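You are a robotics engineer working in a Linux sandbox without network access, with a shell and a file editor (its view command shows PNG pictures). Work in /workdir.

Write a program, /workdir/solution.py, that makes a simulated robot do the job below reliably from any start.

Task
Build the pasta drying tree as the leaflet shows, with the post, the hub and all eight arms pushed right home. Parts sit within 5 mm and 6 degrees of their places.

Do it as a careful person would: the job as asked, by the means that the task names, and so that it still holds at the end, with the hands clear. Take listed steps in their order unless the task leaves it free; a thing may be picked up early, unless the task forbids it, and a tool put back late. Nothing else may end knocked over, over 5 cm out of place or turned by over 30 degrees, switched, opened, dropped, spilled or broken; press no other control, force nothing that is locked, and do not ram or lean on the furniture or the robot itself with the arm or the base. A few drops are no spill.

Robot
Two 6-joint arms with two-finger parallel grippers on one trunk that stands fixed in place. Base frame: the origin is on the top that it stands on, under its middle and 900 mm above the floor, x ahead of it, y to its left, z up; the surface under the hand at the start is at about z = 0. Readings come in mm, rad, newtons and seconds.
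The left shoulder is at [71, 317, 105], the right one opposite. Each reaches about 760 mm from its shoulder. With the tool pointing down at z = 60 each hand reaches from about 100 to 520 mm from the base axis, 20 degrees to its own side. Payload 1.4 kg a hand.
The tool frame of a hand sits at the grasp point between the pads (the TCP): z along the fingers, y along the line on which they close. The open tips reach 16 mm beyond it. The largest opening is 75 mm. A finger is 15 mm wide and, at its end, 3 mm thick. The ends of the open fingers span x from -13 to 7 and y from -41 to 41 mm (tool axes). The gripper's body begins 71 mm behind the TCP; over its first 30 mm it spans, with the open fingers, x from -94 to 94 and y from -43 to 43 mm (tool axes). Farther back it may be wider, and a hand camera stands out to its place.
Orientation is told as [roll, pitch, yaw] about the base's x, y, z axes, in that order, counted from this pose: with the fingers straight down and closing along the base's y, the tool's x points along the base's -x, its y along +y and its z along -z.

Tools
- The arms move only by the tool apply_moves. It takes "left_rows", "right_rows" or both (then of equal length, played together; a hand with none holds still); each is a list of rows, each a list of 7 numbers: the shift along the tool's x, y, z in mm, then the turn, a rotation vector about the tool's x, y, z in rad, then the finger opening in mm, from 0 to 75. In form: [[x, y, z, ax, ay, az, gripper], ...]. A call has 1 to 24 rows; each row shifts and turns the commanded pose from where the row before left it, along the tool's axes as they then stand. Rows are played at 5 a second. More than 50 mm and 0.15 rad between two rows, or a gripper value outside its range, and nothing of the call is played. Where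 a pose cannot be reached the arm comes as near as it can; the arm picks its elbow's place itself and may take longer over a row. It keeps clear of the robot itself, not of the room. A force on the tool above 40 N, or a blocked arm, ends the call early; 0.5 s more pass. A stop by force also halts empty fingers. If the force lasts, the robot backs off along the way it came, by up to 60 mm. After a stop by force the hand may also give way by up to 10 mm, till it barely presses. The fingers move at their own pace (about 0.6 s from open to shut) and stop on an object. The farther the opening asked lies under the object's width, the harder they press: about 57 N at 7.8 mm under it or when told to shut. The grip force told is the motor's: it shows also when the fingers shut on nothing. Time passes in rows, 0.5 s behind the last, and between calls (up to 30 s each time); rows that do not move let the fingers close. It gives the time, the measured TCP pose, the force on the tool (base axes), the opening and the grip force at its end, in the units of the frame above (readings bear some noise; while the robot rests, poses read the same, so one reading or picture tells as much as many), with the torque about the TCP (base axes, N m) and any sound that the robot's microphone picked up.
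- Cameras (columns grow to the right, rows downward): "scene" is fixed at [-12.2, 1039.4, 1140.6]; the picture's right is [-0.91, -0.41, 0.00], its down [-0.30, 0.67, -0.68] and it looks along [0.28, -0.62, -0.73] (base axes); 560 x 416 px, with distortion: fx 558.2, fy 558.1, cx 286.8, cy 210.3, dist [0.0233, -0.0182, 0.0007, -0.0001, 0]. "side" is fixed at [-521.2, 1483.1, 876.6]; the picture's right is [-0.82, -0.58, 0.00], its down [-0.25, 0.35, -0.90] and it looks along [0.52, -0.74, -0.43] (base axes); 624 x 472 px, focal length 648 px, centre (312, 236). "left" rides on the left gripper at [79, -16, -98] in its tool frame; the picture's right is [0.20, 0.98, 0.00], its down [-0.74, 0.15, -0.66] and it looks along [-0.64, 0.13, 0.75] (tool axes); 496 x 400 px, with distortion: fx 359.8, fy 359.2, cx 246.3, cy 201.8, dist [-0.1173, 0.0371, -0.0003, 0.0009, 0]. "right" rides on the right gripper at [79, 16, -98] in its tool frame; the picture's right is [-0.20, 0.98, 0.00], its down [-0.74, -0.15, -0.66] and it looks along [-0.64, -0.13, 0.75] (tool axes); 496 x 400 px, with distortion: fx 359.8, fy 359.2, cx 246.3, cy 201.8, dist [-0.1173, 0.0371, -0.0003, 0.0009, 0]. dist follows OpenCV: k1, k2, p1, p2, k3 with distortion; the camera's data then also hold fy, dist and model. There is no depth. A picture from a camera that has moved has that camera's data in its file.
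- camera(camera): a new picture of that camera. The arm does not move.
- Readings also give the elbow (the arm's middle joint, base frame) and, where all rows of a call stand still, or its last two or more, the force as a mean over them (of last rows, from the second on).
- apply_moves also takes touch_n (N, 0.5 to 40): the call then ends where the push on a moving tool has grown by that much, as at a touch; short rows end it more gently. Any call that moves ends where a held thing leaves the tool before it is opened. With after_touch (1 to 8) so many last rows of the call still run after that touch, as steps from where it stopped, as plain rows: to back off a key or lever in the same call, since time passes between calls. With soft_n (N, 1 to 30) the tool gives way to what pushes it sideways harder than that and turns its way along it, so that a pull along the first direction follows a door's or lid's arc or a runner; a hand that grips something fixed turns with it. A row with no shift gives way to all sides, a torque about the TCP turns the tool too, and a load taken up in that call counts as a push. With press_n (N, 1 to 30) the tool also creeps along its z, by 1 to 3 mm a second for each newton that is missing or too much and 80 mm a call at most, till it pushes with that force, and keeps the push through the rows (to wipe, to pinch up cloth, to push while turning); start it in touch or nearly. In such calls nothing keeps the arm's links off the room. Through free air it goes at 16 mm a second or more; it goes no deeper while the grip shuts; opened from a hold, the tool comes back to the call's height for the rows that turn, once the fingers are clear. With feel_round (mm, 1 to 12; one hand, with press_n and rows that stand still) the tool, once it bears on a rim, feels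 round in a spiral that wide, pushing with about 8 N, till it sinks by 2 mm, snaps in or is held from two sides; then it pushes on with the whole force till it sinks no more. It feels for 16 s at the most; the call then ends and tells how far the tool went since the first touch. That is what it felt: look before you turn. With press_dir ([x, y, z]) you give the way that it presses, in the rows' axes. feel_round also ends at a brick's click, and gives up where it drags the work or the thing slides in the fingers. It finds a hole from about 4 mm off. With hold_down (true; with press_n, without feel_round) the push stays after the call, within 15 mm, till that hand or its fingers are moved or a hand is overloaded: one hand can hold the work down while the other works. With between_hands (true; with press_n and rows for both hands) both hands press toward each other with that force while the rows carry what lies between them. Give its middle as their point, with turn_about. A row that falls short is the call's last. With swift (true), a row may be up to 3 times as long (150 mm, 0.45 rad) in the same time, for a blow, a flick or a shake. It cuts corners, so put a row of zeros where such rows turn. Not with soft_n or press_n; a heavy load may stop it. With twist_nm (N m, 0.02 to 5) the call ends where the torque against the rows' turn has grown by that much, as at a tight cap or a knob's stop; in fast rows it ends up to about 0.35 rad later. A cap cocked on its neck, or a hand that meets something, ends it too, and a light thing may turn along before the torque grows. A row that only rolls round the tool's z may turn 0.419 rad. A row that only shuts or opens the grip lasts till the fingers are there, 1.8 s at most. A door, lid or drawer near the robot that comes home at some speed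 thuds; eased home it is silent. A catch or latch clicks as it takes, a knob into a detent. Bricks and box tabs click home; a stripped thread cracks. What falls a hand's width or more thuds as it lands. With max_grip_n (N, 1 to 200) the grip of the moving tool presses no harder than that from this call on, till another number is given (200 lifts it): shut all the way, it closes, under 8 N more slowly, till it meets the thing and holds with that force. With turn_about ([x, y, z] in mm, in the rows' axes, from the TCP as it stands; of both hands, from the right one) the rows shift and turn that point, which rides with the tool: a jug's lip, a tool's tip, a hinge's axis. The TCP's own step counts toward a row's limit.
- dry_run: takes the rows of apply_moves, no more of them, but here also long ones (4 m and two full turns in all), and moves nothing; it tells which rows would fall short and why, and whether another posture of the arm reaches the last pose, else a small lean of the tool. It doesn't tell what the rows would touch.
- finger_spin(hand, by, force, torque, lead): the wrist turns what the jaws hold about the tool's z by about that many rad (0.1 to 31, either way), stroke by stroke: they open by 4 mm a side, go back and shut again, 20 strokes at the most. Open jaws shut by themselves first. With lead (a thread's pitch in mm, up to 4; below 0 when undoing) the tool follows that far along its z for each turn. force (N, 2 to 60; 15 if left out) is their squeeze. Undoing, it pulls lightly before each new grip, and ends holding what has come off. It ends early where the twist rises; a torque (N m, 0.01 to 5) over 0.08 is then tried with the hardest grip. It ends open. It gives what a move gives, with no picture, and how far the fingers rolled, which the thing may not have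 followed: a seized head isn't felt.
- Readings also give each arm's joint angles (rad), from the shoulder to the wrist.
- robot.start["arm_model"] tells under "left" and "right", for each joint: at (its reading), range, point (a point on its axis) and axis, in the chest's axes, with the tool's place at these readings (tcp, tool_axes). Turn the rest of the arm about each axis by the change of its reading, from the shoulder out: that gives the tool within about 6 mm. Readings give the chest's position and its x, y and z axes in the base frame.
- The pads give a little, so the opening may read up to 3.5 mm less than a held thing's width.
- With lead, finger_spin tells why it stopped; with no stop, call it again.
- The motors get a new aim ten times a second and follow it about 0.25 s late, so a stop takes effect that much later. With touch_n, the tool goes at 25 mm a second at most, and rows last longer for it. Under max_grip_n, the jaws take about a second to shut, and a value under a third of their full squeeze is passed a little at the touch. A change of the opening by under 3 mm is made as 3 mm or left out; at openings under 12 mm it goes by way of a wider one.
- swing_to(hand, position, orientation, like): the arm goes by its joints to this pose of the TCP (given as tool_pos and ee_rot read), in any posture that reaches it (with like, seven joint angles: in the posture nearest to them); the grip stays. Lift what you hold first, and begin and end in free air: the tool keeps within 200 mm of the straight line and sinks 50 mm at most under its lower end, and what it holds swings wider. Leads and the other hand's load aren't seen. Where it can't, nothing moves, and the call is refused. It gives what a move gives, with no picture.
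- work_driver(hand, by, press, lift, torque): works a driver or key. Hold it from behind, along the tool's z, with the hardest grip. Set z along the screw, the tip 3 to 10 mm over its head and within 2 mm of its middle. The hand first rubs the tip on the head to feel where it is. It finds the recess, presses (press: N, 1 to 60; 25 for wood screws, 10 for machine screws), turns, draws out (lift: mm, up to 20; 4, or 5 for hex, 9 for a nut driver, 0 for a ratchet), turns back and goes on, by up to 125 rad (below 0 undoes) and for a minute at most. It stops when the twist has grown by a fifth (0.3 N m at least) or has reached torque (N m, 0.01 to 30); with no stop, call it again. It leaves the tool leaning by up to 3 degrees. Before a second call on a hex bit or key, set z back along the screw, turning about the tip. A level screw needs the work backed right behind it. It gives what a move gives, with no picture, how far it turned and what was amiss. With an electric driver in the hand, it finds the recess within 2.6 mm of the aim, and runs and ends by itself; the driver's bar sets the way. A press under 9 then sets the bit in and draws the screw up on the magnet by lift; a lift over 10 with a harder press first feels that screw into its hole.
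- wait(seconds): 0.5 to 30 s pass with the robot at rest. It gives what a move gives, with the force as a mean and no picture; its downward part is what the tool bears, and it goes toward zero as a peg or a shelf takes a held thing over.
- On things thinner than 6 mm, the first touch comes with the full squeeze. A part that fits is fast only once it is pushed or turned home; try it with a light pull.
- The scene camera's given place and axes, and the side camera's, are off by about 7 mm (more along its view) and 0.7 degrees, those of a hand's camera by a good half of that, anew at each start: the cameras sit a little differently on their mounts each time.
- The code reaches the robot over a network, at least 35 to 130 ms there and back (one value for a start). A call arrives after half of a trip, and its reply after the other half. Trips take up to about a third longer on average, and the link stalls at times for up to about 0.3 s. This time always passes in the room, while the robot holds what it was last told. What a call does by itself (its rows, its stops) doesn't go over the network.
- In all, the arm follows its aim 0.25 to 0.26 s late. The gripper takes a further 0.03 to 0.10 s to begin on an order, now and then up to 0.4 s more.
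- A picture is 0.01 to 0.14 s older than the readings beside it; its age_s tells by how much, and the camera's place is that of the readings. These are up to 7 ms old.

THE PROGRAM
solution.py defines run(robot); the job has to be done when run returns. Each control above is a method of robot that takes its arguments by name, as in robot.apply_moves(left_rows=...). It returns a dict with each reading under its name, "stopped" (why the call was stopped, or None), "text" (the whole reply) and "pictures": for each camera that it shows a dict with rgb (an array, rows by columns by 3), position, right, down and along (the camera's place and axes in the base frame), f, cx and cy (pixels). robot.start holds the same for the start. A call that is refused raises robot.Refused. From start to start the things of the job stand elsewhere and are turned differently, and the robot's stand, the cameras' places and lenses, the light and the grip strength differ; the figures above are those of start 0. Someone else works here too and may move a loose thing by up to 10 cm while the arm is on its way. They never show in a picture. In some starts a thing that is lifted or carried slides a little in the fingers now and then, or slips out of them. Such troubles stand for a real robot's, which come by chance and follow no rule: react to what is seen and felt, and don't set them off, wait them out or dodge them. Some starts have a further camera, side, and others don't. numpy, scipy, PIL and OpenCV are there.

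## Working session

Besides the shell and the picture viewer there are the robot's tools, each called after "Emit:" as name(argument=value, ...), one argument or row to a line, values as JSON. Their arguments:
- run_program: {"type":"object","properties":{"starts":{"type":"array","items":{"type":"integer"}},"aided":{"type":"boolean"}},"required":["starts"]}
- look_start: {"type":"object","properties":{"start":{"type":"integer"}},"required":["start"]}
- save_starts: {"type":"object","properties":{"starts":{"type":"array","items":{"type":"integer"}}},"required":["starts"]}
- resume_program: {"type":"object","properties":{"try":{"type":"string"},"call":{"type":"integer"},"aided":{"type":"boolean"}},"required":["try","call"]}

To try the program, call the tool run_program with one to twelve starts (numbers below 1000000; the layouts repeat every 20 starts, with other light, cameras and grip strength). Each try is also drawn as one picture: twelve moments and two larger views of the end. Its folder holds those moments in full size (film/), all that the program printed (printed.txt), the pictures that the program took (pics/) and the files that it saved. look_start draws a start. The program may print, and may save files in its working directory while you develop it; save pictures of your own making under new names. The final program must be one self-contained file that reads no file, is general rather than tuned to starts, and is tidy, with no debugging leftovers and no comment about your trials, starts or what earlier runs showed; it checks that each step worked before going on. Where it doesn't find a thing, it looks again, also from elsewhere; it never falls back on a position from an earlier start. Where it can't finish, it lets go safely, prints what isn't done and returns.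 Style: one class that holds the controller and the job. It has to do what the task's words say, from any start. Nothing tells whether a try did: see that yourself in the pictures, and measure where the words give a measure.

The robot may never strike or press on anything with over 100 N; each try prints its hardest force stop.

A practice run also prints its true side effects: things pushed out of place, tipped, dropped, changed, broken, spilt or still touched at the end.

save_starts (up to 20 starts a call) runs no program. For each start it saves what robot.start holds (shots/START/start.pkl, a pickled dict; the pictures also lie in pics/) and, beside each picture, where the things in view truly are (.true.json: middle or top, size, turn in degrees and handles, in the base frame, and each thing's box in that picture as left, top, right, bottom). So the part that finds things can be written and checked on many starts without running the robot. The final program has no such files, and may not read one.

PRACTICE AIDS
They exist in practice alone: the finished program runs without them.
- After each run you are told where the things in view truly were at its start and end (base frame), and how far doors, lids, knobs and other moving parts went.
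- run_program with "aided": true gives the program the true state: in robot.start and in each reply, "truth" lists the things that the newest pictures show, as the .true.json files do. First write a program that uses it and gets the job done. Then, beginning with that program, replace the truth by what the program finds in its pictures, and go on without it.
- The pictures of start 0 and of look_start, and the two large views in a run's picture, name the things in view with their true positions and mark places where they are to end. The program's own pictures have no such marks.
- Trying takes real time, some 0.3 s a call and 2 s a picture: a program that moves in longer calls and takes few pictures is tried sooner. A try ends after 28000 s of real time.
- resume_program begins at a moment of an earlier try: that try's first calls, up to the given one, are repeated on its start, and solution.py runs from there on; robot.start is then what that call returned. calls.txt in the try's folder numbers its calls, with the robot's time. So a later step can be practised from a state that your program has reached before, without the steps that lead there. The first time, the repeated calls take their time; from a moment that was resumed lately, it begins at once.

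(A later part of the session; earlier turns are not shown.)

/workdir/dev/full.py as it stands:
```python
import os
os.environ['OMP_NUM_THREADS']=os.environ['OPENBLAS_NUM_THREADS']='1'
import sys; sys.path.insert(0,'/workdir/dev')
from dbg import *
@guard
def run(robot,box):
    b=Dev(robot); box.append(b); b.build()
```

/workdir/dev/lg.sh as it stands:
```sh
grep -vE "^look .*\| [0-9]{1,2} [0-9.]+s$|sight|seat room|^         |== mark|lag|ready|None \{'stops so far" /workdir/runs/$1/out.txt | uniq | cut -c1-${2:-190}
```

View /workdir/runs/053_start241/film.png

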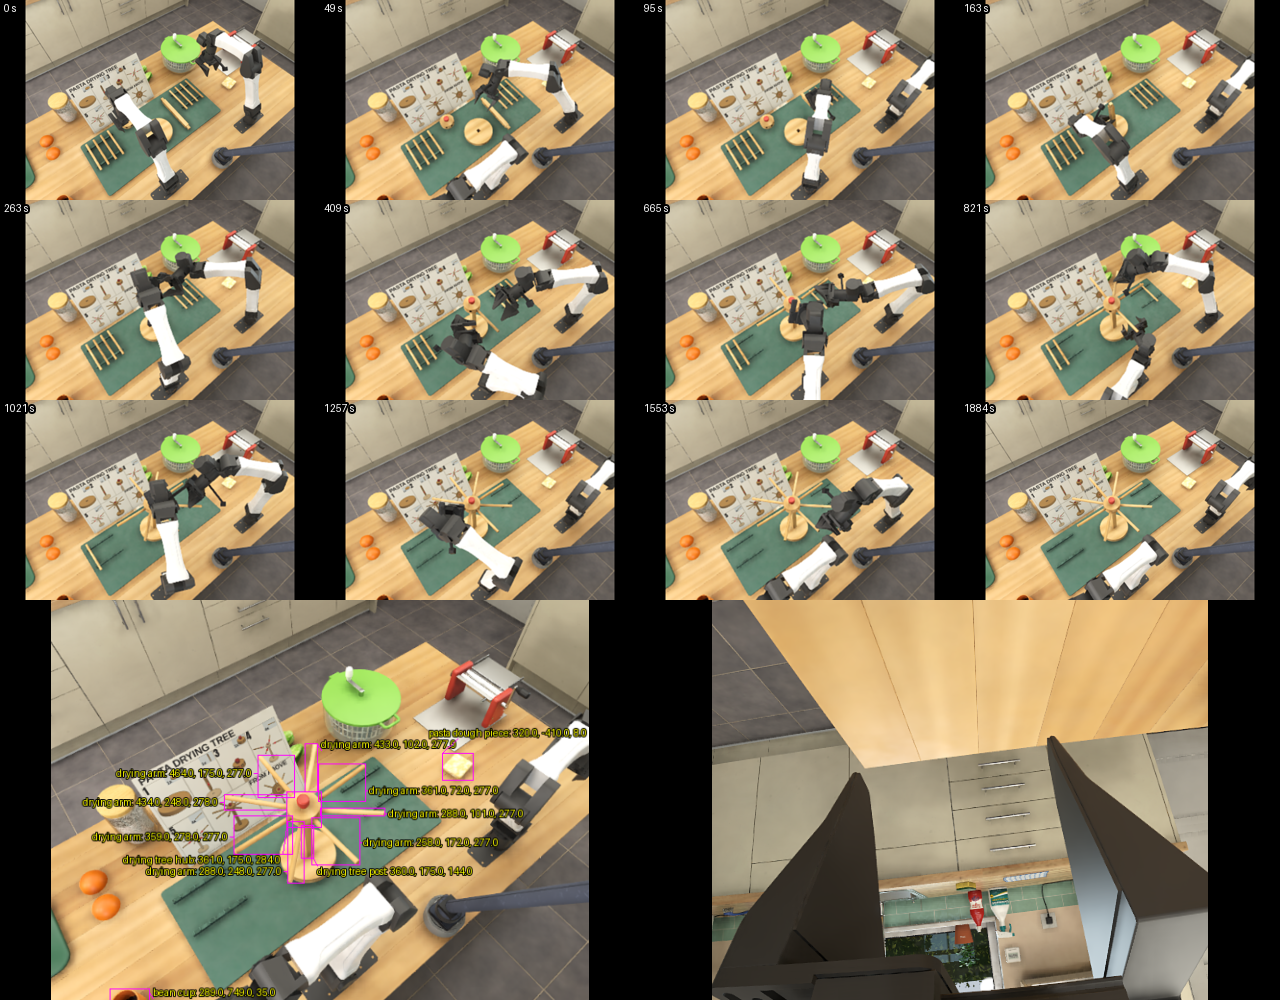

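View /workdir/runs/053_start247/film.png

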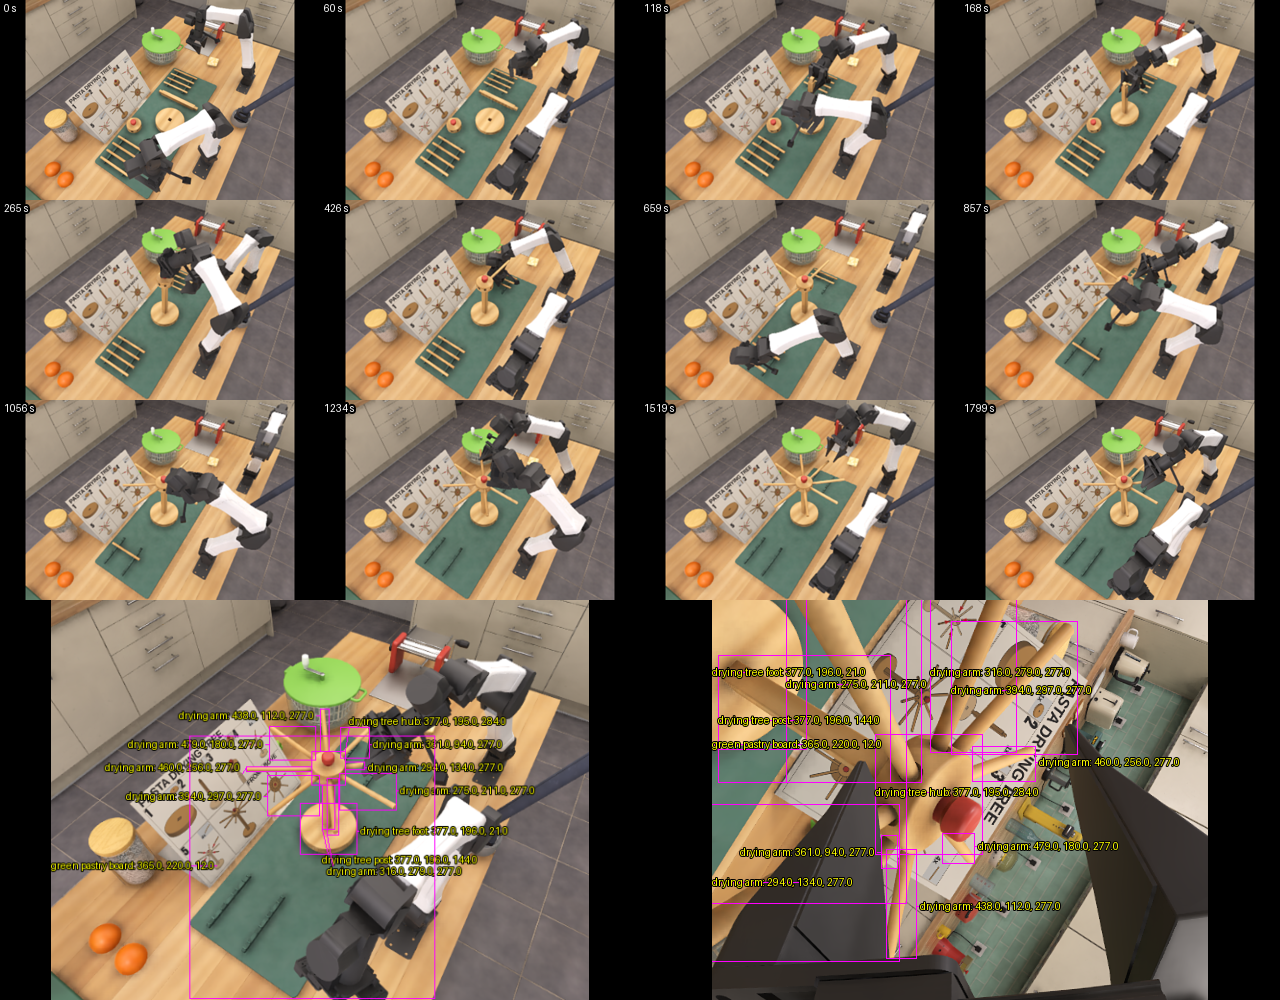

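```bash
cd /workdir && tail -32 runs/053_start247/calls.txt; cat dev/mk.sh; cat dev/main.py | head -150
```

```text
1059 1741.0 s dry_run
1060 1746.5 s apply_moves
1061 1746.6 s dry_run
1062 1749.5 s apply_moves
1063 1749.6 s camera
1064 1751.2 s dry_run
1065 1753.3 s apply_moves
1066 1753.5 s camera
1067 1755.2 s dry_run
1068 1757.4 s apply_moves
1069 1757.6 s camera
1070 1761.6 s dry_run
1071 1766.8 s apply_moves
1072 1767.0 s camera
1073 1768.7 s dry_run
1074 1774.1 s apply_moves
1075 1774.3 s dry_run
1076 1776.1 s apply_moves
1077 1776.3 s camera
1078 1779.7 s dry_run
1079 1785.2 s apply_moves
1080 1785.4 s dry_run
1081 1786.6 s apply_moves
1082 1786.8 s camera
1083 1788.2 s dry_run
1084 1793.6 s apply_moves
1085 1793.8 s dry_run
1086 1795.4 s wait
1087 1795.6 s dry_run
1088 1797.2 s wait
1089 1797.4 s dry_run
1090 1799.0 s wait
cat /workdir/src/[0-9]_*.py > /workdir/dev/main.py
"""Builds the pasta drying tree: post into foot, hub onto post, a cross of arms, then four more.

The robot's readings are some degrees off, so one Kalman filter holds the errors of both robot
arms and the poses of all parts, and fits the parts' outlines to every hand-camera picture. One
hand puts a part in while the other hand's camera watches it. The tree's arms are called rods
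here. Lengths are in mm, angles in rad.
"""
import re
from types import SimpleNamespace

import cv2
import numpy as np
from numpy import pi, radians
from numpy.linalg import inv, norm
from scipy.optimize import linear_sum_assignment
from scipy.spatial.transform import Rotation

X, Y, Z = np.eye(3)
Rec = type('Rec', (SimpleNamespace,), {'__eq__': object.__eq__})  # a record, equal to itself alone


def pose(R=np.eye(3), p=(0, 0, 0)):
    """4 x 4 transform; like the helpers below it also takes stacks."""
    R, p = np.asarray(R, float), np.asarray(p, float)
    T = np.zeros(np.broadcast_shapes(R.shape[:-2], p.shape[:-1]) + (4, 4))
    T[..., :3, :3], T[..., :3, 3], T[..., 3, 3] = R, p, 1
    return T


def shift(p):
    return pose(p=p)


def spin(axis, angle):
    """Turn about X, Y or Z."""
    k = int(np.argmax(axis))
    i, j = (k + 1) % 3, (k + 2) % 3
    T = np.zeros(np.shape(angle) + (4, 4))
    T[..., k, k] = T[..., 3, 3] = 1
    T[..., i, i] = T[..., j, j] = np.cos(angle)
    T[..., j, i], T[..., i, j] = np.sin(angle), -np.sin(angle)
    return T


def twist(v):
    """Transform from a shift and a rotation vector."""
    v = np.array(v, float)
    return pose(Rotation.from_rotvec(v[..., 3:]).as_matrix(), v[..., :3])


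def untwist(T):
    return np.concatenate([T[..., :3, 3], Rotation.from_matrix(T[..., :3, :3]).as_rotvec()], -1)


def screw(T):
    """Maps a small twist in frame T to the same motion in the base frame."""
    R = T[:3, :3]
    return np.block([[R, np.cross(np.eye(3), T[:3, 3]) @ R], [np.zeros((3, 3)), R]])


def carry(T, points):
    return np.asarray(points, float) @ T[..., :3, :3].swapaxes(-1, -2) + T[..., None, :3, 3]


def unit(v):
    return v / (norm(v, axis=-1, keepdims=True) + 1e-12)


def wrap(angle, period=2 * pi):
    return (angle + period / 2) % period - period / 2


def upward(T):
    """The turn about its z that brings a frame's x up."""
    return np.arctan2(T[2, 1], T[2, 0])


def gather(records, *keys):
    return [np.concatenate([getattr(record, key) for record in records]) for key in keys]


def beads(a, b, radius):
    """Spheres (x, y, z, radius) strung from a to b."""
    n = int(np.ceil(norm(np.subtract(b, a)) / max(1.1 * radius, 10))) + 1
    return np.c_[np.linspace(a, b, n), np.full(n, radius)]


def carry_balls(T, balls):
    radii = np.broadcast_to(balls[:, 3:], T.shape[:-2] + (len(balls), 1))
    return np.concatenate([carry(T, balls[:, :3]), radii], -1)


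def ring(radius, z, n):
    a = np.arange(n) * 2 * pi / n
    return np.c_[radius * np.cos(a), radius * np.sin(a), np.full(n, z)]


def square(half, z):
    return np.array([[half, half, z], [-half, half, z], [-half, -half, z], [half, -half, z]])


def disc(radius, z0, z1, bevel, n=48):
    """Corners of a cylinder with rounded rims."""
    steps = [(bevel, 0), (0.3 * bevel, 0.3 * bevel), (0, bevel)]
    return np.vstack([ring(radius - a, z, n) for a, b in steps for z in (z0 + b, z1 - b)])


def bar(half, z0, z1, bevel):
    """Corners of a square bar with bevelled edges."""
    low = half - bevel
    return np.vstack([square(1, z + s * dz) * [a, b, 1] for z, s in ((z0, 1), (z1, -1))
                      for a, b, dz in ((low, low, 0), (half, low, bevel), (low, half, bevel))])


def bar_grips(depth, alongs):
    """Tool poses on a bar that lies with its x up."""
    along, pitch, flip = np.reshape(np.meshgrid(alongs, np.arange(-52.5, 53, 7.5), (0, pi)), (3, -1))
    return shift(depth * X + np.outer(along, Z)) @ spin(Y, -pi / 2 - radians(pitch)) @ spin(Z, flip)


def knob_grips():
    heading, pitch = radians(np.reshape(np.meshgrid(np.arange(0, 45, 7.5), (45, 50, 55, 60)), (2, -1)))
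    return shift(53 * Z) @ spin(Z, heading) @ spin(Y, pi - pitch)


DOWN = spin(Y, pi)

# The kit. Each part goes into its seat along its own -z, by its depth, with the point lead ahead.
# It is sighted hover out of its seat, and under its push the hand and the tree yield by give.
BOARD = 8.0
FOOT_HEIGHT = 26.0
SHOULDER, TENON = 110.0, 20.0
HUB_RADIUS, HUB_HEIGHT, HOLE_LEVEL, HOLE_DEPTH = 40.0, 34.0, 18.4, 22.0
KNOB_LEVEL = 51.0
ROD_HALF = 85.0
DROOP = radians(2.8)  # of a rod that rests in its hole
HOLE_FRAMES = (spin(Z, np.arange(8) * pi / 4) @ shift([HUB_RADIUS, 0, HOLE_LEVEL])
               @ spin(Y, radians(82)))
RACK_RAILS = np.vstack([beads([-6, -30, z], [-6, 30, z], 9.5) for z in (-55, 55)])  # about a rod
KIT = {
    'foot': Rec(solids=[('wood', disc(80, 0, FOOT_HEIGHT, 2, 96))],
                holes=[(shift(FOOT_HEIGHT * Z), square(8.3, -0.6))],
                hull=[(80, 0, FOOT_HEIGHT)], balls=np.c_[ring(66, 13, 24), np.full(24, 14)], lead=0),
    'post': Rec(solids=[('wood', bar(12, -SHOULDER, SHOULDER, 1.1)),
                        ('wood', bar(8.2, SHOULDER, SHOULDER + TENON, 0.8)),
                        ('wood', bar(8.2, -SHOULDER - TENON, -SHOULDER, 0.8))],
                holes=[], hull=[(15, -130, 130)], balls=beads(-117 * Z, 117 * Z, 15),
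                grips=bar_grips(6.5, (-30, -15, 0, 15, 30, 50, 70, 85, 100)), width=24, opening=55,
                lead=-SHOULDER - TENON, depth=TENON, hover=95, give=4),
    'hub': Rec(solids=[('wood', disc(HUB_RADIUS, 0, HUB_HEIGHT, 2.2)),
```

```bash
cd /workdir && grep -h -i "short" runs/04[4-9]*/out.txt runs/05*/out.txt 2>/dev/null | cut -c1-330 | sort | uniq -c | sort -rn | head -20; echo ----; grep -c "" dev/full.py; sed -n '/^def run/,$p' dev/full.py | head -5; diff <(cat dev/main.py) dev/full.py | head -150
```

```text
      3    dry left : row 3, 4, 5, 6, 7 (row 3: the arm would meet the other arm; short by 28.0 mm and 0.07 rad; no clear posture reaches the last pose from here; it does with the tool turned by
      1    dry right : row 7 (row 7: the arm would meet the other arm; short by 18.0 mm and 0.07 rad; another posture of the arm reaches the last pose)
      1    dry right : row 23 (row 23: the arm would meet the other arm; short by 9.0 mm and 0.122 rad; no clear posture reaches the last pose from here; it does with the tool turned by [-0.017,
      1    dry left : row 7, 8, 9, 10, 11 (row 7: the arm would meet the other arm; short by 8.0 mm and 0.017 rad; no clear posture reaches the last pose from here; it does with the tool turned 
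      1    dry left : row 6, 7, 8 (row 6: the arm would meet the other arm; short by 21.0 mm and 0.07 rad; no clear posture reaches the last pose from here; it does with the tool turned by [-0.1
      1    dry left : row 6, 7 (row 6: the arm would meet the other arm; short by 27.0 mm and 0.052 rad; no clear posture reaches the last pose from here; it does with the tool turned by [-0.192
      1    dry left : row 3, 4, 5, 6, 7, 8, 9 (row 3: the arm would meet the other arm; short by 14.0 mm and 0.035 rad; no clear posture reaches the last pose from here; it does with the tool tu
      1    dry left : row 3, 4, 5, 6, 7, 8 (row 3: the arm would meet the other arm; short by 8.0 mm and 0.017 rad; no clear posture reaches the last pose from here; it does with the tool turned
      1    dry left : row 20, 21, 22 (row 20: the arm would meet the other arm; short by 7.0 mm and 0.017 rad; no clear posture reaches the last pose from here; it does with the tool turned by [
      1    dry left : row 2, 3, 4, 5, 6, 7, 8, 9, 10, 11, 12 (row 2: the arm would meet the other arm; short by 12.0 mm and 0.122 rad; no clear posture reaches the last pose from here; it does w
      1    dry left : row 2, 3, 4, 5, 6, 7, 8, 9, 10, 11 (row 2: the arm would meet the other arm; short by 7.0 mm and 0.017 rad; no clear posture reaches the last pose from here; it does with t
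      1    dry left : row 2, 3, 4, 5, 6, 7, 8, 9 (row 2: the arm would meet the other arm; short by 15.0 mm and 0.087 rad; no clear posture reaches the last pose from here; it does with the tool
      1    dry left : row 2, 3, 4, 5, 6, 7, 8 (row 2: the arm would meet the other arm; short by 8.0 mm and 0.017 rad; no clear posture reaches the last pose from here; it does with the tool tur
      1    dry left : row 2, 3, 4, 5, 6, 7 (row 2: the arm would meet the other arm; short by 24.0 mm and 0.052 rad; no clear posture reaches the last pose from here; it does with the tool turne
      1    dry left : row 2, 3, 4, 5 (row 2: the arm would meet the other arm; short by 26.0 mm and 0.105 rad; no clear posture reaches the last pose from here; it does with the tool turned by [
      1    dry left : row 17, 18, 19, 20, 21, 22 (row 17: the arm would meet the other arm; short by 16.0 mm and 0.035 rad; no clear posture reaches the last pose from here; it does with the too
      1    dry left : row 16, 17, 18, 19, 20, 21, 22 (row 16: the arm would meet the other arm; short by 9.0 mm and 0.035 rad; no clear posture reaches the last pose from here; it does with the 
      1    dry left : row 12, 13, 14, 15, 16, 17, 18, 19 (row 12: the arm would meet the other arm; short by 19.0 mm and 0.07 rad; no clear posture reaches the last pose from here; it does with 
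      1    ! 535 None {'right hand out of reach, approached as far as the arm can': 'row 3 (row 3: the arm would meet the other arm; short by 4.0 mm and 0.0 rad)'}
----
7
def run(robot,box):
    b=Dev(robot); box.append(b); b.build()
1,1862c1,7
< """Builds the pasta drying tree: post into foot, hub onto post, a cross of arms, then four more.
< 
< The robot's readings are some degrees off, so one Kalman filter holds the errors of both robot
< arms and the poses of all parts, and fits the parts' outlines to every hand-camera picture. One
< hand puts a part in while the other hand's camera watches it. The tree's arms are called rods
< here. Lengths are in mm, angles in rad.
< """
< import re
< from types import SimpleNamespace
< 
< import cv2
< import numpy as np
< from numpy import pi, radians
< from numpy.linalg import inv, norm
< from scipy.optimize import linear_sum_assignment
< from scipy.spatial.transform import Rotation
< 
< X, Y, Z = np.eye(3)
< Rec = type('Rec', (SimpleNamespace,), {'__eq__': object.__eq__})  # a record, equal to itself alone
< 
< 
< def pose(R=np.eye(3), p=(0, 0, 0)):
<     """4 x 4 transform; like the helpers below it also takes stacks."""
<     R, p = np.asarray(R, float), np.asarray(p, float)
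<     T = np.zeros(np.broadcast_shapes(R.shape[:-2], p.shape[:-1]) + (4, 4))
<     T[..., :3, :3], T[..., :3, 3], T[..., 3, 3] = R, p, 1
<     return T
< 
< 
< def shift(p):
<     return pose(p=p)
< 
< 
< def spin(axis, angle):
<     """Turn about X, Y or Z."""
<     k = int(np.argmax(axis))
<     i, j = (k + 1) % 3, (k + 2) % 3
<     T = np.zeros(np.shape(angle) + (4, 4))
<     T[..., k, k] = T[..., 3, 3] = 1
<     T[..., i, i] = T[..., j, j] = np.cos(angle)
<     T[..., j, i], T[..., i, j] = np.sin(angle), -np.sin(angle)
<     return T
< 
< 
< def twist(v):
<     """Transform from a shift and a rotation vector."""
<     v = np.array(v, float)
<     return pose(Rotation.from_rotvec(v[..., 3:]).as_matrix(), v[..., :3])
< 
< 
< def untwist(T):
<     return np.concatenate([T[..., :3, 3], Rotation.from_matrix(T[..., :3, :3]).as_rotvec()], -1)
< 
< 
< def screw(T):
<     """Maps a small twist in frame T to the same motion in the base frame."""
<     R = T[:3, :3]
<     return np.block([[R, np.cross(np.eye(3), T[:3, 3]) @ R], [np.zeros((3, 3)), R]])
< 
< 
< def carry(T, points):
<     return np.asarray(points, float) @ T[..., :3, :3].swapaxes(-1, -2) + T[..., None, :3, 3]
< 
< 
< def unit(v):
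<     return v / (norm(v, axis=-1, keepdims=True) + 1e-12)
< 
< 
< def wrap(angle, period=2 * pi):
<     return (angle + period / 2) % period - period / 2
< 
< 
< def upward(T):
<     """The turn about its z that brings a frame's x up."""
<     return np.arctan2(T[2, 1], T[2, 0])
< 
< 
< def gather(records, *keys):
<     return [np.concatenate([getattr(record, key) for record in records]) for key in keys]
< 
< 
< def beads(a, b, radius):
<     """Spheres (x, y, z, radius) strung from a to b."""
<     n = int(np.ceil(norm(np.subtract(b, a)) / max(1.1 * radius, 10))) + 1
<     return np.c_[np.linspace(a, b, n), np.full(n, radius)]
< 
< 
< def carry_balls(T, balls):
<     radii = np.broadcast_to(balls[:, 3:], T.shape[:-2] + (len(balls), 1))
<     return np.concatenate([carry(T, balls[:, :3]), radii], -1)
< 
< 
< def ring(radius, z, n):
<     a = np.arange(n) * 2 * pi / n
<     return np.c_[radius * np.cos(a), radius * np.sin(a), np.full(n, z)]
< 
< 
< def square(half, z):
<     return np.array([[half, half, z], [-half, half, z], [-half, -half, z], [half, -half, z]])
< 
< 
< def disc(radius, z0, z1, bevel, n=48):
<     """Corners of a cylinder with rounded rims."""
<     steps = [(bevel, 0), (0.3 * bevel, 0.3 * bevel), (0, bevel)]
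<     return np.vstack([ring(radius - a, z, n) for a, b in steps for z in (z0 + b, z1 - b)])
< 
< 
< def bar(half, z0, z1, bevel):
<     """Corners of a square bar with bevelled edges."""
<     low = half - bevel
<     return np.vstack([square(1, z + s * dz) * [a, b, 1] for z, s in ((z0, 1), (z1, -1))
<                       for a, b, dz in ((low, low, 0), (half, low, bevel), (low, half, bevel))])
< 
< 
< def bar_grips(depth, alongs):
<     """Tool poses on a bar that lies with its x up."""
<     along, pitch, flip = np.reshape(np.meshgrid(alongs, np.arange(-52.5, 53, 7.5), (0, pi)), (3, -1))
<     return shift(depth * X + np.outer(along, Z)) @ spin(Y, -pi / 2 - radians(pitch)) @ spin(Z, flip)
< 
< 
< def knob_grips():
<     heading, pitch = radians(np.reshape(np.meshgrid(np.arange(0, 45, 7.5), (45, 50, 55, 60)), (2, -1)))
<     return shift(53 * Z) @ spin(Z, heading) @ spin(Y, pi - pitch)
< 
< 
< DOWN = spin(Y, pi)
< 
< # The kit. Each part goes into its seat along its own -z, by its depth, with the point lead ahead.
< # It is sighted hover out of its seat, and under its push the hand and the tree yield by give.
< BOARD = 8.0
< FOOT_HEIGHT = 26.0
< SHOULDER, TENON = 110.0, 20.0
< HUB_RADIUS, HUB_HEIGHT, HOLE_LEVEL, HOLE_DEPTH = 40.0, 34.0, 18.4, 22.0
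< KNOB_LEVEL = 51.0
< ROD_HALF = 85.0
< DROOP = radians(2.8)  # of a rod that rests in its hole
< HOLE_FRAMES = (spin(Z, np.arange(8) * pi / 4) @ shift([HUB_RADIUS, 0, HOLE_LEVEL])
<                @ spin(Y, radians(82)))
< RACK_RAILS = np.vstack([beads([-6, -30, z], [-6, 30, z], 9.5) for z in (-55, 55)])  # about a rod
< KIT = {
<     'foot': Rec(solids=[('wood', disc(80, 0, FOOT_HEIGHT, 2, 96))],
<                 holes=[(shift(FOOT_HEIGHT * Z), square(8.3, -0.6))],
<                 hull=[(80, 0, FOOT_HEIGHT)], balls=np.c_[ring(66, 13, 24), np.full(24, 14)], lead=0),
<     'post': Rec(solids=[('wood', bar(12, -SHOULDER, SHOULDER, 1.1)),
<                         ('wood', bar(8.2, SHOULDER, SHOULDER + TENON, 0.8)),
<                         ('wood', bar(8.2, -SHOULDER - TENON, -SHOULDER, 0.8))],
<                 holes=[], hull=[(15, -130, 130)], balls=beads(-117 * Z, 117 * Z, 15),
<                 grips=bar_grips(6.5, (-30, -15, 0, 15, 30, 50, 70, 85, 100)), width=24, opening=55,
<                 lead=-SHOULDER - TENON, depth=TENON, hover=95, give=4),
```

```bash
cd /workdir && grep -h "Setback" runs/04[6-9]*/printed.txt runs/05*/printed.txt runs/04[6-9]*/out.txt runs/05*/out.txt 2>/dev/null | cut -c1-120 | sort | uniq -c | sort -rn | head -30; sh dev/lg.sh 052_start132 | grep -B8 -A8 "no clear way"; cat dev/ed.py; cat dev/fin.py; ls dev/mock.py; sed -n 1,80p dev/mock.py
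```

```text
     13 Setback: there is no clear way for the left arm.
     10 Setback: the foot is not to be seen.
      7 Setback: the post does not go in.
      6 Setback: the post and its place are not seen well enough.
      6 Setback: the foot has been moved.
      5 Setback: the move was stopped: stopped in row 6 (left hand): the held thing left the tool; the commanded pose is now the
      4 Setback: the right arm cannot go that way.
      3 Setback: the post has been moved.
      2 Setback: there is no clear way for the right arm.
      2 Setback: the rod has been moved.
      2 Setback: the rod does not come into line.
      2 Setback: the move was stopped: stopped in row 3 (right hand): the arm was blocked; the commanded pose is now the measure
      2 Setback: the move was stopped: stopped in row 10 (left hand): the held thing left the tool; the commanded pose is now th
      2 Setback: no hand can get at the rod to push it home.
      1 Setback: the move was stopped: stopped in row 7 (left hand): the held thing left the tool; the commanded pose is now the
      1 Setback: the move was stopped: stopped in row 4 (left hand): the held thing left the tool; the commanded pose is now the
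      1 Setback: the hub has been moved.
   inspect 6 10 0.2 0.6 0
   inspect 7 10 0.5 0.38 0
   inspect 8 10 0.3 0.37 0
   inspect 9 10 0.3 0.37 0
   aside [ 3.53  0.09  1.14 -3.43 -0.31 -2.83 -0.97  2.03]
      TRUE +4.0 +0.8 +1.0 -3.4 -0.2 -2.8 -1.1 +2.2 hub [376. 188. 284.] -99.0
straighten 2 left 13.2 -20.0 [ 0.56 -0.11 -0.82] 0.0
      TRUE +4.0 +0.8 +1.0 -3.4 -0.2 -2.8 -1.1 +2.2 hub [376. 188. 284.] -99.0
Setback: there is no clear way for the right arm.
straighten 5 left 13.2 72.0 [ 0.67 -0.01 -0.74] 0.59
      TRUE +4.0 +0.8 +1.0 -3.4 -0.2 -2.8 -1.1 +2.2 hub [376. 188. 284.] -99.0
   nudge -3.48 13.7 0.1
   nudged 1 [ 0.61 -0.54  0.33] -0.17
      TRUE +4.0 -0.6 +1.0 +0.2 -0.2 -3.4 -1.1 +2.2 hub [376. 188. 284.] -99.0
   nudge -0.17 13.7 0.1
straighten 7 right 11.8 72.0 [ 0.58  0.46 -0.68] -0.0
      TRUE +4.0 -0.6 +1.0 +0.2 -0.2 -3.4 -1.1 +2.2 hub [376. 188. 284.] -99.0
def sub(f,a,b):
    f='/workdir/src/'+f; s=open(f).read(); assert s.count(a)==1,(f,s.count(a),a); open(f,'w').write(s.replace(a,b))
def cut(f,start,end,b):
    """replace from the line that holds start up to (not including) the one that holds end (None: end of file)"""
    f='/workdir/src/'+f; s=open(f).read(); assert s.count(start)==1,(f,s.count(start),start)
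    i=s.rfind('\n',0,s.index(start))+1; j=len(s) if end is None else s.rfind('\n',0,s.index(end,i+len(start)))+1
    open(f,'w').write(s[:i]+b+s[j:])
import re,subprocess
subprocess.run(['sh','/workdir/dev/mk.sh'])
s=open('/workdir/dev/main.py').read()
s=s.replace("    def tell(self, *words):\n        pass\n\n","")
s=re.sub(r"(?m)^ *self\.tell\(.*\n","",s)
s=s.replace("        seen = self.fit(self.snap(self.other(job.arm)), tree + [job.part])[0]\n","        self.fit(self.snap(self.other(job.arm)), tree + [job.part])\n")
assert 'tell(' not in s
compile(s,'solution.py','exec')
for k,l in enumerate(s.splitlines()):
    if len(l)>120: print('long',k+1,len(l),l.strip()[:80])
open('/workdir/solution.py','w').write(s); print(len(s.splitlines()),'lines')
dev/mock.py
import sys; sys.path.insert(0,'/workdir/dev')
from truth import *
class Mock:
    Refused=KeyError
    def __init__(s,start):
        s.start=pickle.load(open(f'/workdir/shots/{start%20}/start.pkl','rb'))
        s.T={n:TreeBuilder.reading(s.start,n) for n in ('left','right')}; s.w={n:75. for n in s.T}; s.calls=0; s.rows=0; s.b=None
    def reply(s):
        r={'stopped':None}
        for n,T in s.T.items():
            r[n+'_tool_pos']=T[:3,3]; r[n+'_ee_rot']=Rotation.from_matrix((T@inv(DOWN))[:3,:3]).as_euler('xyz'); r[n+'_gripper_width']=s.w[n]
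        return r
    def apply_moves(s,**k):
        s.calls+=1
        for key,rows in k.items():
            if not key.endswith('rows'): continue
            n=key[:-5]; s.rows+=len(rows)
            for row in rows:
                assert norm(row[:3])<=50 and norm(row[3:6])<=0.15,row
                s.T[n]=s.T[n]@twist(row[:6]); s.w[n]=row[6] or KIT[s.b.job.part.kind].width-1
        return s.reply()
    def dry_run(s,**k): return {'text':'every row is in reach'}
    def wait(s,**k): return s.reply()
class B(TreeBuilder):
    looks=0
    def survey(s):
        for p,T in zip(s.parts,true_parts(s.layout)): s.put(p,None,T,.1,.1)
        s.measure_bench()
        for a in s.arms: s.park(a)
    def look(s,arm): s.looks+=1; s.cov=np.eye(s.size)*1e-9; return s.known()
    def view(s,arm,points,*a):
        r=super().view(arm,points,*a)
        if 'view' in VERB:
            d=np.mean(points,0)-s.eye(arm)[:3,3]; print('      view',unit(d),round(norm(d)),'' if r else 'NONE')
        return r
    def snap(s,arm): pass
    def lag(s,job): return 0
    def route(s,arm,goal):
        t=time.time(); w=super().route(arm,goal)
        if w is None: print('NOWAY',arm.name,np.degrees(arm.goal).round(),np.degrees(goal).round(),s.clearance(arm,np.array([arm.goal,goal])),[f.name for f in traceback.extract_stack()[-7:-3]])
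        if time.time()-t>4: print('   slow route',round(time.time()-t))
        return w
    def best_pose(s,*a): return 1
    def tell(s,*w):
        if w[0]=='trouble' and not isinstance(w[1],RuntimeError): traceback.print_exc()
        if w[0].strip() in VERB: print(*w)
VERB=sys.argv[2].split(',') if len(sys.argv)>2 else ['job']
if __name__=='__main__':
  for st in eval(sys.argv[1]):
    t=time.time(); r=Mock(st); b=r.b=B(r); b.layout=st; b.build()
    print('START',st,'done',sum(bool(p.part) for p in b.places),'calls',r.calls,'rows',r.rows,'looks',b.looks,'cpu',round(time.time()-t),b.where(b.foot)[:2,3],np.degrees(wrap(untwist(b.where(b.foot))[5],pi/2)).round())
```

```bash
cd /workdir && grep -n -B14 -A22 "SLID \[(7, -18)\]" runs/052_start141/out.txt | cut -c1-220; ls runs/052_start141 | head; ls runs/052_start141/pics | grep -E "^4(5|6)"; grep -c SLID runs/052_start*/out.txt; cat dev/dbg.py | head -120
```

```text
234-== mark 437 job t 1115.9
235-look 438 r post:0.3 hub:0.3 rod3:3.3 rod4:2.6 rod5:2.9 rod8:2.7 rod10:3.0   | 3 1.2s
236-look 441 l post:1.0 hub:0.6 rod3:0.3 rod4:1.5 rod5:0.5 rod8:0.8 rod10:0.8   | 6 1.6s
237-   inspect 5 2 0.5 0.51 0
238-         hub [362. 176. 284.] yaw 0.0 tilt 0 | r102.6 dz-6 az136 tilt84
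239-== mark 441 job t 1124.3
240-job rod 7 [ 428.37 -139.11   23.97] place 7 right [ 5.  0. 36.] [-0.71  0.   -0.71] direct 23.4
241-look 445 r rod7:1.2   | 2 0.9s
242-look 447 r rod7:0.8   | 2 0.8s
243-look 452 r rod7:0.4   | 0 0.8s
244-   seat room 38.96646894602293
245-look 454 r foot:2.2 post:2.4 hub:2.6 rod3:3.0 rod4:2.4 rod5:2.1   | 13 1.2s
246-look 457 l post:1.9 hub:1.7 rod4:1.2 rod5:1.4 rod7:1.3 rod8:2.1 rod9:2.1   | 9 1.3s
247-   sight [ 0.22 -0.97 -0.09] 1 1.17 [-4.15  0.49 47.48]
248:   SLID [(7, -18)]
249-look 460 l foot:17.1 post:18.4 hub:20.2 rod7:33.6 rod8:20.6   | 10-post,hub,rod8,foot 12-post,hub,rod8,foot 37 9.5s
250-   sight [ 1.   -0.03  0.06] 2 3.01 [-4.25  0.38 29.36]
251-look 462 l post:3.7 hub:3.1 rod3:2.3 rod4:1.9 rod5:2.3 rod7:3.0   | 8 3.1s
252-   sight [ 0.65 -0.75  0.13] 3 3.01 [-4.36  0.48 29.3 ]
253-   SLID [(7, 18)]
254-look 464 l foot:0.3 hub:0.8 rod7:17.2 rod8:1.0 rod10:0.9   | 7 7 3.6s
255-   sight [ 0.33 -0.71 -0.62] 4 0.39 [-4.43  0.05 46.85]
256-look 468 l foot:0.2 hub:0.1 rod7:0.2 rod8:0.1 rod9:0.2 rod10:0.1   | 2 2.2s
257-look 469 r foot:1.0 post:0.9 hub:0.8 rod3:0.9 rod4:0.8 rod5:0.7 rod8:0.6   | 4 1.1s
258-   ready [ 0.19  0.5  25.53]
259-         hub [362. 176. 284.] yaw 0.0 tilt 0 | r130.8 dz3 az-135 tilt82
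260-   lag [0.81 0.5  8.75] [0.03 1.62 7.97] True True
261-         hub [362. 177. 284.] yaw -1.0 tilt 0 | r111.0 dz-1 az-135 tilt82
262-   lag [ 0.37 -0.06  0.58] [ 1.72  1.19 -7.85] True True
263-         hub [368. 183. 284.] yaw -1.0 tilt 2 | r103.2 dz-2 az-135 tilt82
264-== mark 479 job t 1237.9
265-look 480 l foot:0.3 hub:0.5 rod7:1.5 rod8:0.2 rod9:1.0 rod10:0.7   | 1 1.1s
266-look 483 r foot:1.2 post:1.3 hub:1.6 rod4:1.5 rod5:1.5 rod7:1.0 rod8:1.5 rod9:1.8   | 3 0.8s
267-   inspect 7 2 0.5 0.46 0
268-         hub [362. 176. 284.] yaw -1.0 tilt 0 | r103.2 dz-6 az-135 tilt85
269-== mark 483 job t 1246.8
270-job rod 6 [426.11 532.04  25.01] place 3 left [ 5.  0. 12.] [-0.97  0.    0.26] direct 18.9
calls.txt
film
film.png
log.pkl
out.txt
ov
pics
printed.txt
solution.py
st
456_right.json
456_right.png
459_right.json
459_right.png
467_right.json
467_right.png
runs/052_start113/out.txt:0
runs/052_start132/out.txt:0
runs/052_start141/out.txt:2
runs/052_start142/out.txt:2
runs/052_start143/out.txt:0
runs/052_start144/out.txt:0
runs/052_start146/out.txt:0
runs/052_start147/out.txt:0
runs/052_start150/out.txt:0
runs/052_start151/out.txt:1
runs/052_start155/out.txt:0
runs/052_start157/out.txt:0
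"""Development harness: logs calls, draws overlays, saves checkpoints."""
import sys, pickle, time, copy, os, traceback
import numpy as np, cv2
sys.path.insert(0,'/workdir/dev')
import main
from main import *
np.set_printoptions(suppress=True, precision=2, linewidth=200)
class Proxy:
    def __init__(s, robot):
        s._r=robot; s.log=[('start',{},robot.start)]; s.start=robot.start; s.Refused=robot.Refused; s.f=open('log.pkl','wb'); pickle.dump(s.log[0],s.f)
    def __getattr__(s, name):
        f=getattr(s._r,name)
        def call(**kw):
            r=f(**kw)
            if name=='dry_run':
                if 'every row' not in r['text']: print('   dry',r['text'][:200].replace('hand would fall short','')) 
                return r
            pickle.dump((name,kw,{**r,'pictures':{c:{**p,'rgb':None} for c,p in (r.get('pictures') or {}).items()}}),s.f); s.f.flush(); s.log.append((name,kw,{k:v for k,v in r.items() if k not in('pictures','text')}))
            extra={k:v for k,v in r.items() if not k.startswith(('left_','right_','chest')) and 'joints allow' not in k and k not in ('stopped','text','pictures','truth','time_s','taken','stops so far')}
            if r.get('stopped') or extra: print('   !',len(s.log)-1,r.get('stopped'),extra)
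            return r
        return call
def overlay(b, shot, sc=2):
    im=cv2.resize(shot.image[:,:,::-1].clip(0,255).astype(np.uint8),None,fx=sc,fy=sc,interpolation=cv2.INTER_CUBIC)
    for e in b.edges(shot,b.known()+[shot.arm]):
        b.locate_edge(shot,e,3); hit=e.found&(abs(e.offset)<0.8+e.noise)
        for p,h in zip((e.pixels+.5)*sc-.5,hit): cv2.circle(im,tuple(np.round(p).astype(int)),1,(255,0,0) if h else (0,0,255),-1)
    return im
import copyreg
def _mk(): return Rec()
copyreg.pickle(Rec,lambda r:(_mk,(),r.__dict__))
def upgrade(d):
    from types import SimpleNamespace as SN
    m={id(x):Rec(**x.__dict__) for x in d['arms']+d['parts']}
    f=lambda v:[f(x) for x in v] if isinstance(v,list) else m.get(id(v),v)
    for r in m.values(): r.__dict__.update({k:f(v) for k,v in r.__dict__.items()})
    return {k:f(v) for k,v in d.items()}
def state(b):
    return {k:v for k,v in b.__dict__.items() if k not in('robot','reply','last')}
class Dev(TreeBuilder):
    def __init__(s, robot, ckpt=None):
        os.makedirs('ov',exist_ok=True); os.makedirs('st',exist_ok=True)
        p=Proxy(robot); s.base_call=0
        if ckpt:
            s.__dict__.update(pickle.load(open(ckpt,"rb"))); s.robot=p; s.base_call=int(os.path.basename(ckpt)[:4]); s.reply=robot.start
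            for a in s.arms: a.__dict__.setdefault('parking',radians([85*np.sign(a.links[0][1,3]),-120,105,75,0,0]))
        else: super().__init__(p)
    @property
    def n(s): return len(s.robot.log)-1+s.base_call
    def mark(s,tag=''):
        pickle.dump(state(s),open('st/%04d%s.pkl'%(s.n,tag),'wb'))
        if tag: print('== mark',s.n,tag,'t',s.reply.get('time_s'))
    def shot(s,arm,pic):
        s.last=TreeBuilder.shot(s,arm,pic); return s.last
    def nm(s,p): return p.kind+str(s.parts.index(p)) if p.kind=='rod' else p.kind
    def look(s,arm,*a,**k):
        s.mark(); t=time.process_time(); s.fits=[]
        before=s.eye(arm); P=[None if p.T is None else inv(before)@s.where(p) for p in s.parts]
        snap=s.snapshot(); ab=[p.absent for p in s.parts]
        seen=super().look(arm,*a,**k); e=s.eye(arm)
        d=[(s.nm(p),'new' if T is None else round(float(norm((inv(e)@s.where(p)-T)[:3,3])),1)) for p,T in zip(s.parts,P) if p in seen]
        lost=[s.nm(p) for p,T in zip(s.parts,P) if T is not None and p.T is None]
        ab=[s.nm(p) for p,a in zip(s.parts,ab) if p.absent>a]
        print('look',s.n,arm.name[0],' '.join('%s:%s'%x for x in d),'LOST %s'%lost if lost else '','ABSENT %s'%ab if ab else '','| '+' '.join(s.fits),'%.1fs'%(time.process_time()-t))
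        cv2.imwrite('ov/%04d.jpg'%s.n,overlay(s,s.last,1.5),[1,85]); s.spy()
        return seen
    def fit(s,shot,things,**k):
        r=super().fit(shot,things,**k)
        if not k: s.__dict__.setdefault('fits',[]).append('%.0f'%shot.surprise+('-'+','.join(s.nm(p) for p in r[1] if p.kind!='hand') if r[1] else ''))
        return r
    def spy(s):
        """tells when a loose part has truly moved"""
        r=s.robot.log[-1][2]; old=s.__dict__.setdefault('spied',[])
        for x in r.get('truth') or []:
            if x['name'].startswith('drying') and 'leaflet' not in x['name'] and x['centre'][2]<60 and not (s.job and s.job.arm.held and x['name'].endswith({'rod':'arm'}.get(s.job.part.kind,s.job.part.kind)) and norm(s.where(s.job.part)[:3,3]-x['centre'])<30):
                if not any(n==x['name'] and norm(np.subtract(c,x['centre']))<8 for n,c in old):
                    old.append((x['name'],x['centre']))
                    if len(old)>11: print('   TRUE new place',x['name'],x['centre'],x.get('yaw'),x.get('tilt'))
    def tell(s,*w):
        if w[0]=='trouble':
            if not isinstance(w[1],RuntimeError): traceback.print_exc(file=sys.stdout)
            return
        print(*w)
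        if w[0].strip() in ('inspect','lag','ready') and s.truth(): print('        ',s.truth(s.job.place if s.job else s.places[w[1]]))
        if w[0].strip() in ('aside','nudged','straighten'): s.sides()
    def sides(s):
        t=[r['truth'] for n,k,r in s.robot.log[-12:] if n=='camera' and r.get('truth') and any(x['name'].endswith('hub') for x in r['truth'])]
        if not t: return
        t=t[-1]; hub=[x for x in t if x['name'].endswith('hub')][0]; h=np.array(hub['centre']); y=hub['yaw']; H=s.where(s.hub); out=[]
        for pl in s.places[2:]:
            c=h+(H@pl.seats[0,0])[:3,3]-H[:3,3]-30*Z
            x=[x for x in t if x['name']=='drying arm' and norm(x['centre']-c)<25]
            if not x: out.append('   ?'); continue
            d=np.array(x[0]['centre'])-h; a=np.degrees(np.arctan2(d[1],d[0])); out.append('%+.1f'%-(np.radians((a-y+22.5)%45-22.5)*np.hypot(*d[:2])))
        print('      TRUE',' '.join(out),'hub',h,y)
    def truth(s,place=None):
        for n,k,r in s.robot.log[::-1]:
            if n=='camera': return trod(s,r,(s.where(s.hub)@place.seats[0,0])[:3,3] if place and place.kind=='rod' else None) if r.get('truth') else None
    def advance(s):
        s.mark('job'); super().advance()
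    def dump(s):
        for p in s.known():
            T=s.where(p); G=s.motion(p); C=inv(screw(T))@G; sd=np.sqrt(np.diag(C@s.cov@C.T))*[1,1,1,57.3,57.3,57.3]
            print('  ',s.nm(p),T[:3,3],'z',T[:3,2],'x',T[:3,0],'sd',sd)
        for a in s.arms:
            print('  ',a.name,np.degrees(a.errors[:30]).reshape(5,6).round(2).tolist(),a.errors[30:]*np.r_[1,1,1,57.3,57.3,57.3,1,1,1,57.3,57.3,57.3,1])
    def save(s): pass
def guard(f):
    def run(robot):
        box=[]; out=sys.stdout; sys.stdout=open('out.txt','w',buffering=1); t=time.time()
        try: f(robot,box)
        except Exception: traceback.print_exc(file=sys.stdout)
        finally:
            if box: box[0].save()
            sys.stdout.close(); sys.stdout=out
            L=open('out.txt').read().splitlines()
            print('\n'.join([l[:150] for l in L if l.startswith(('Set','Not','Trace')) or 'Error' in l][:14]+['real %.0f s, cpu %.0f s'%(time.time()-t,time.process_time())]))
    return run
def tru(b,names=('post','hub','foot')):
    r=b.robot.log[-1][2]; out=[]
```

```bash
cd /workdir && python - <<'EOF'
import cv2,numpy as np
a=[cv2.imread(f'runs/052_start141/ov/{n:04d}.jpg') for n in (457,460,462,464)]
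cv2.imwrite('tmp/m141.png',np.vstack([np.hstack(a[:2]),np.hstack(a[2:])]))
EOF
grep -B4 -A6 SLID runs/052_start142/out.txt runs/052_start151/out.txt | cut -c1-200
```

```text
runs/052_start142/out.txt-look 452 r post:2.2 hub:1.9 rod5:2.1 rod8:2.0 rod10:2.1   | 12 1.2s
runs/052_start142/out.txt-   inspect 3 3 0.5 0.63 0
runs/052_start142/out.txt-         hub [377. 197. 284.] yaw -99.0 tilt 0 | r103.6 dz-6 az37 tilt96
runs/052_start142/out.txt-== mark 452 job t 1201.8
runs/052_start142/out.txt:   SLID [(5, 24)]
runs/052_start142/out.txt-look 453 l hub:0.1 rod3:1.3 rod5:22.5 rod8:0.9   | 1 1 3.2s
runs/052_start142/out.txt:   SLID [(5, -18)]
runs/052_start142/out.txt-look 455 r post:0.7 hub:0.5 rod3:1.3 rod5:21.6 rod6:1.0 rod7:1.1 rod8:1.0 rod9:3.2 rod10:0.7   | 4 4 2.4s
runs/052_start142/out.txt-look 458 l foot:1.2 post:1.0 hub:1.0 rod3:0.6 rod4:2.9 rod5:0.7 rod6:0.5 rod9:1.6   | 6 1.4s
runs/052_start142/out.txt-look 461 r hub:1.4 rod5:1.7 rod6:1.2 rod7:1.8 rod9:1.3 rod10:2.1   | 3 1.2s
runs/052_start142/out.txt-look 463 l hub:0.9 rod7:1.3 rod8:1.1 rod10:1.2   | 6 1.6s
runs/052_start142/out.txt-look 466 r post:2.1 hub:2.2 rod6:2.1 rod7:1.9 rod8:2.8 rod9:1.8 rod10:3.3   | 8 1.1s
runs/052_start142/out.txt-look 468 l foot:0.7 hub:0.8 rod3:1.4 rod4:0.9 rod5:1.0 rod8:1.0 rod9:0.7   | 4 1.2s
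--
runs/052_start151/out.txt-look 438 l rod3:1.2   | 9 1.7s
runs/052_start151/out.txt-look 443 l rod3:0.4   | 0 2.3s
runs/052_start151/out.txt-   seat room 18.99815447055972
runs/052_start151/out.txt-look 445 l rod3:1.3   | 0 2.4s
runs/052_start151/out.txt:   SLID [(3, 18)]
runs/052_start151/out.txt-look 448 r post:0.9 hub:0.7 rod3:18.4 rod5:0.5 rod7:0.7 rod8:0.7 rod10:0.8   | 5 5 3.8s
runs/052_start151/out.txt-   sight [-0.05  0.99 -0.16] 1 0.78 [-4.14  0.64 63.24]
runs/052_start151/out.txt-look 451 r hub:0.5 rod3:0.5 rod4:0.3 rod5:1.4 rod6:0.5 rod7:0.7 rod8:2.0 rod9:0.6   | 7 1.4s
runs/052_start151/out.txt-   sight [ 0.5   0.65 -0.57] 2 0.43 [-4.04  0.47 63.01]
runs/052_start151/out.txt-look 454 r hub:0.1 rod3:0.6 rod4:0.1 rod5:0.3 rod6:0.1 rod7:0.1 rod8:0.1 rod9:0.1   | 5 1.0s
runs/052_start151/out.txt-look 455 l rod3:0.9   | 5 0.6s
```

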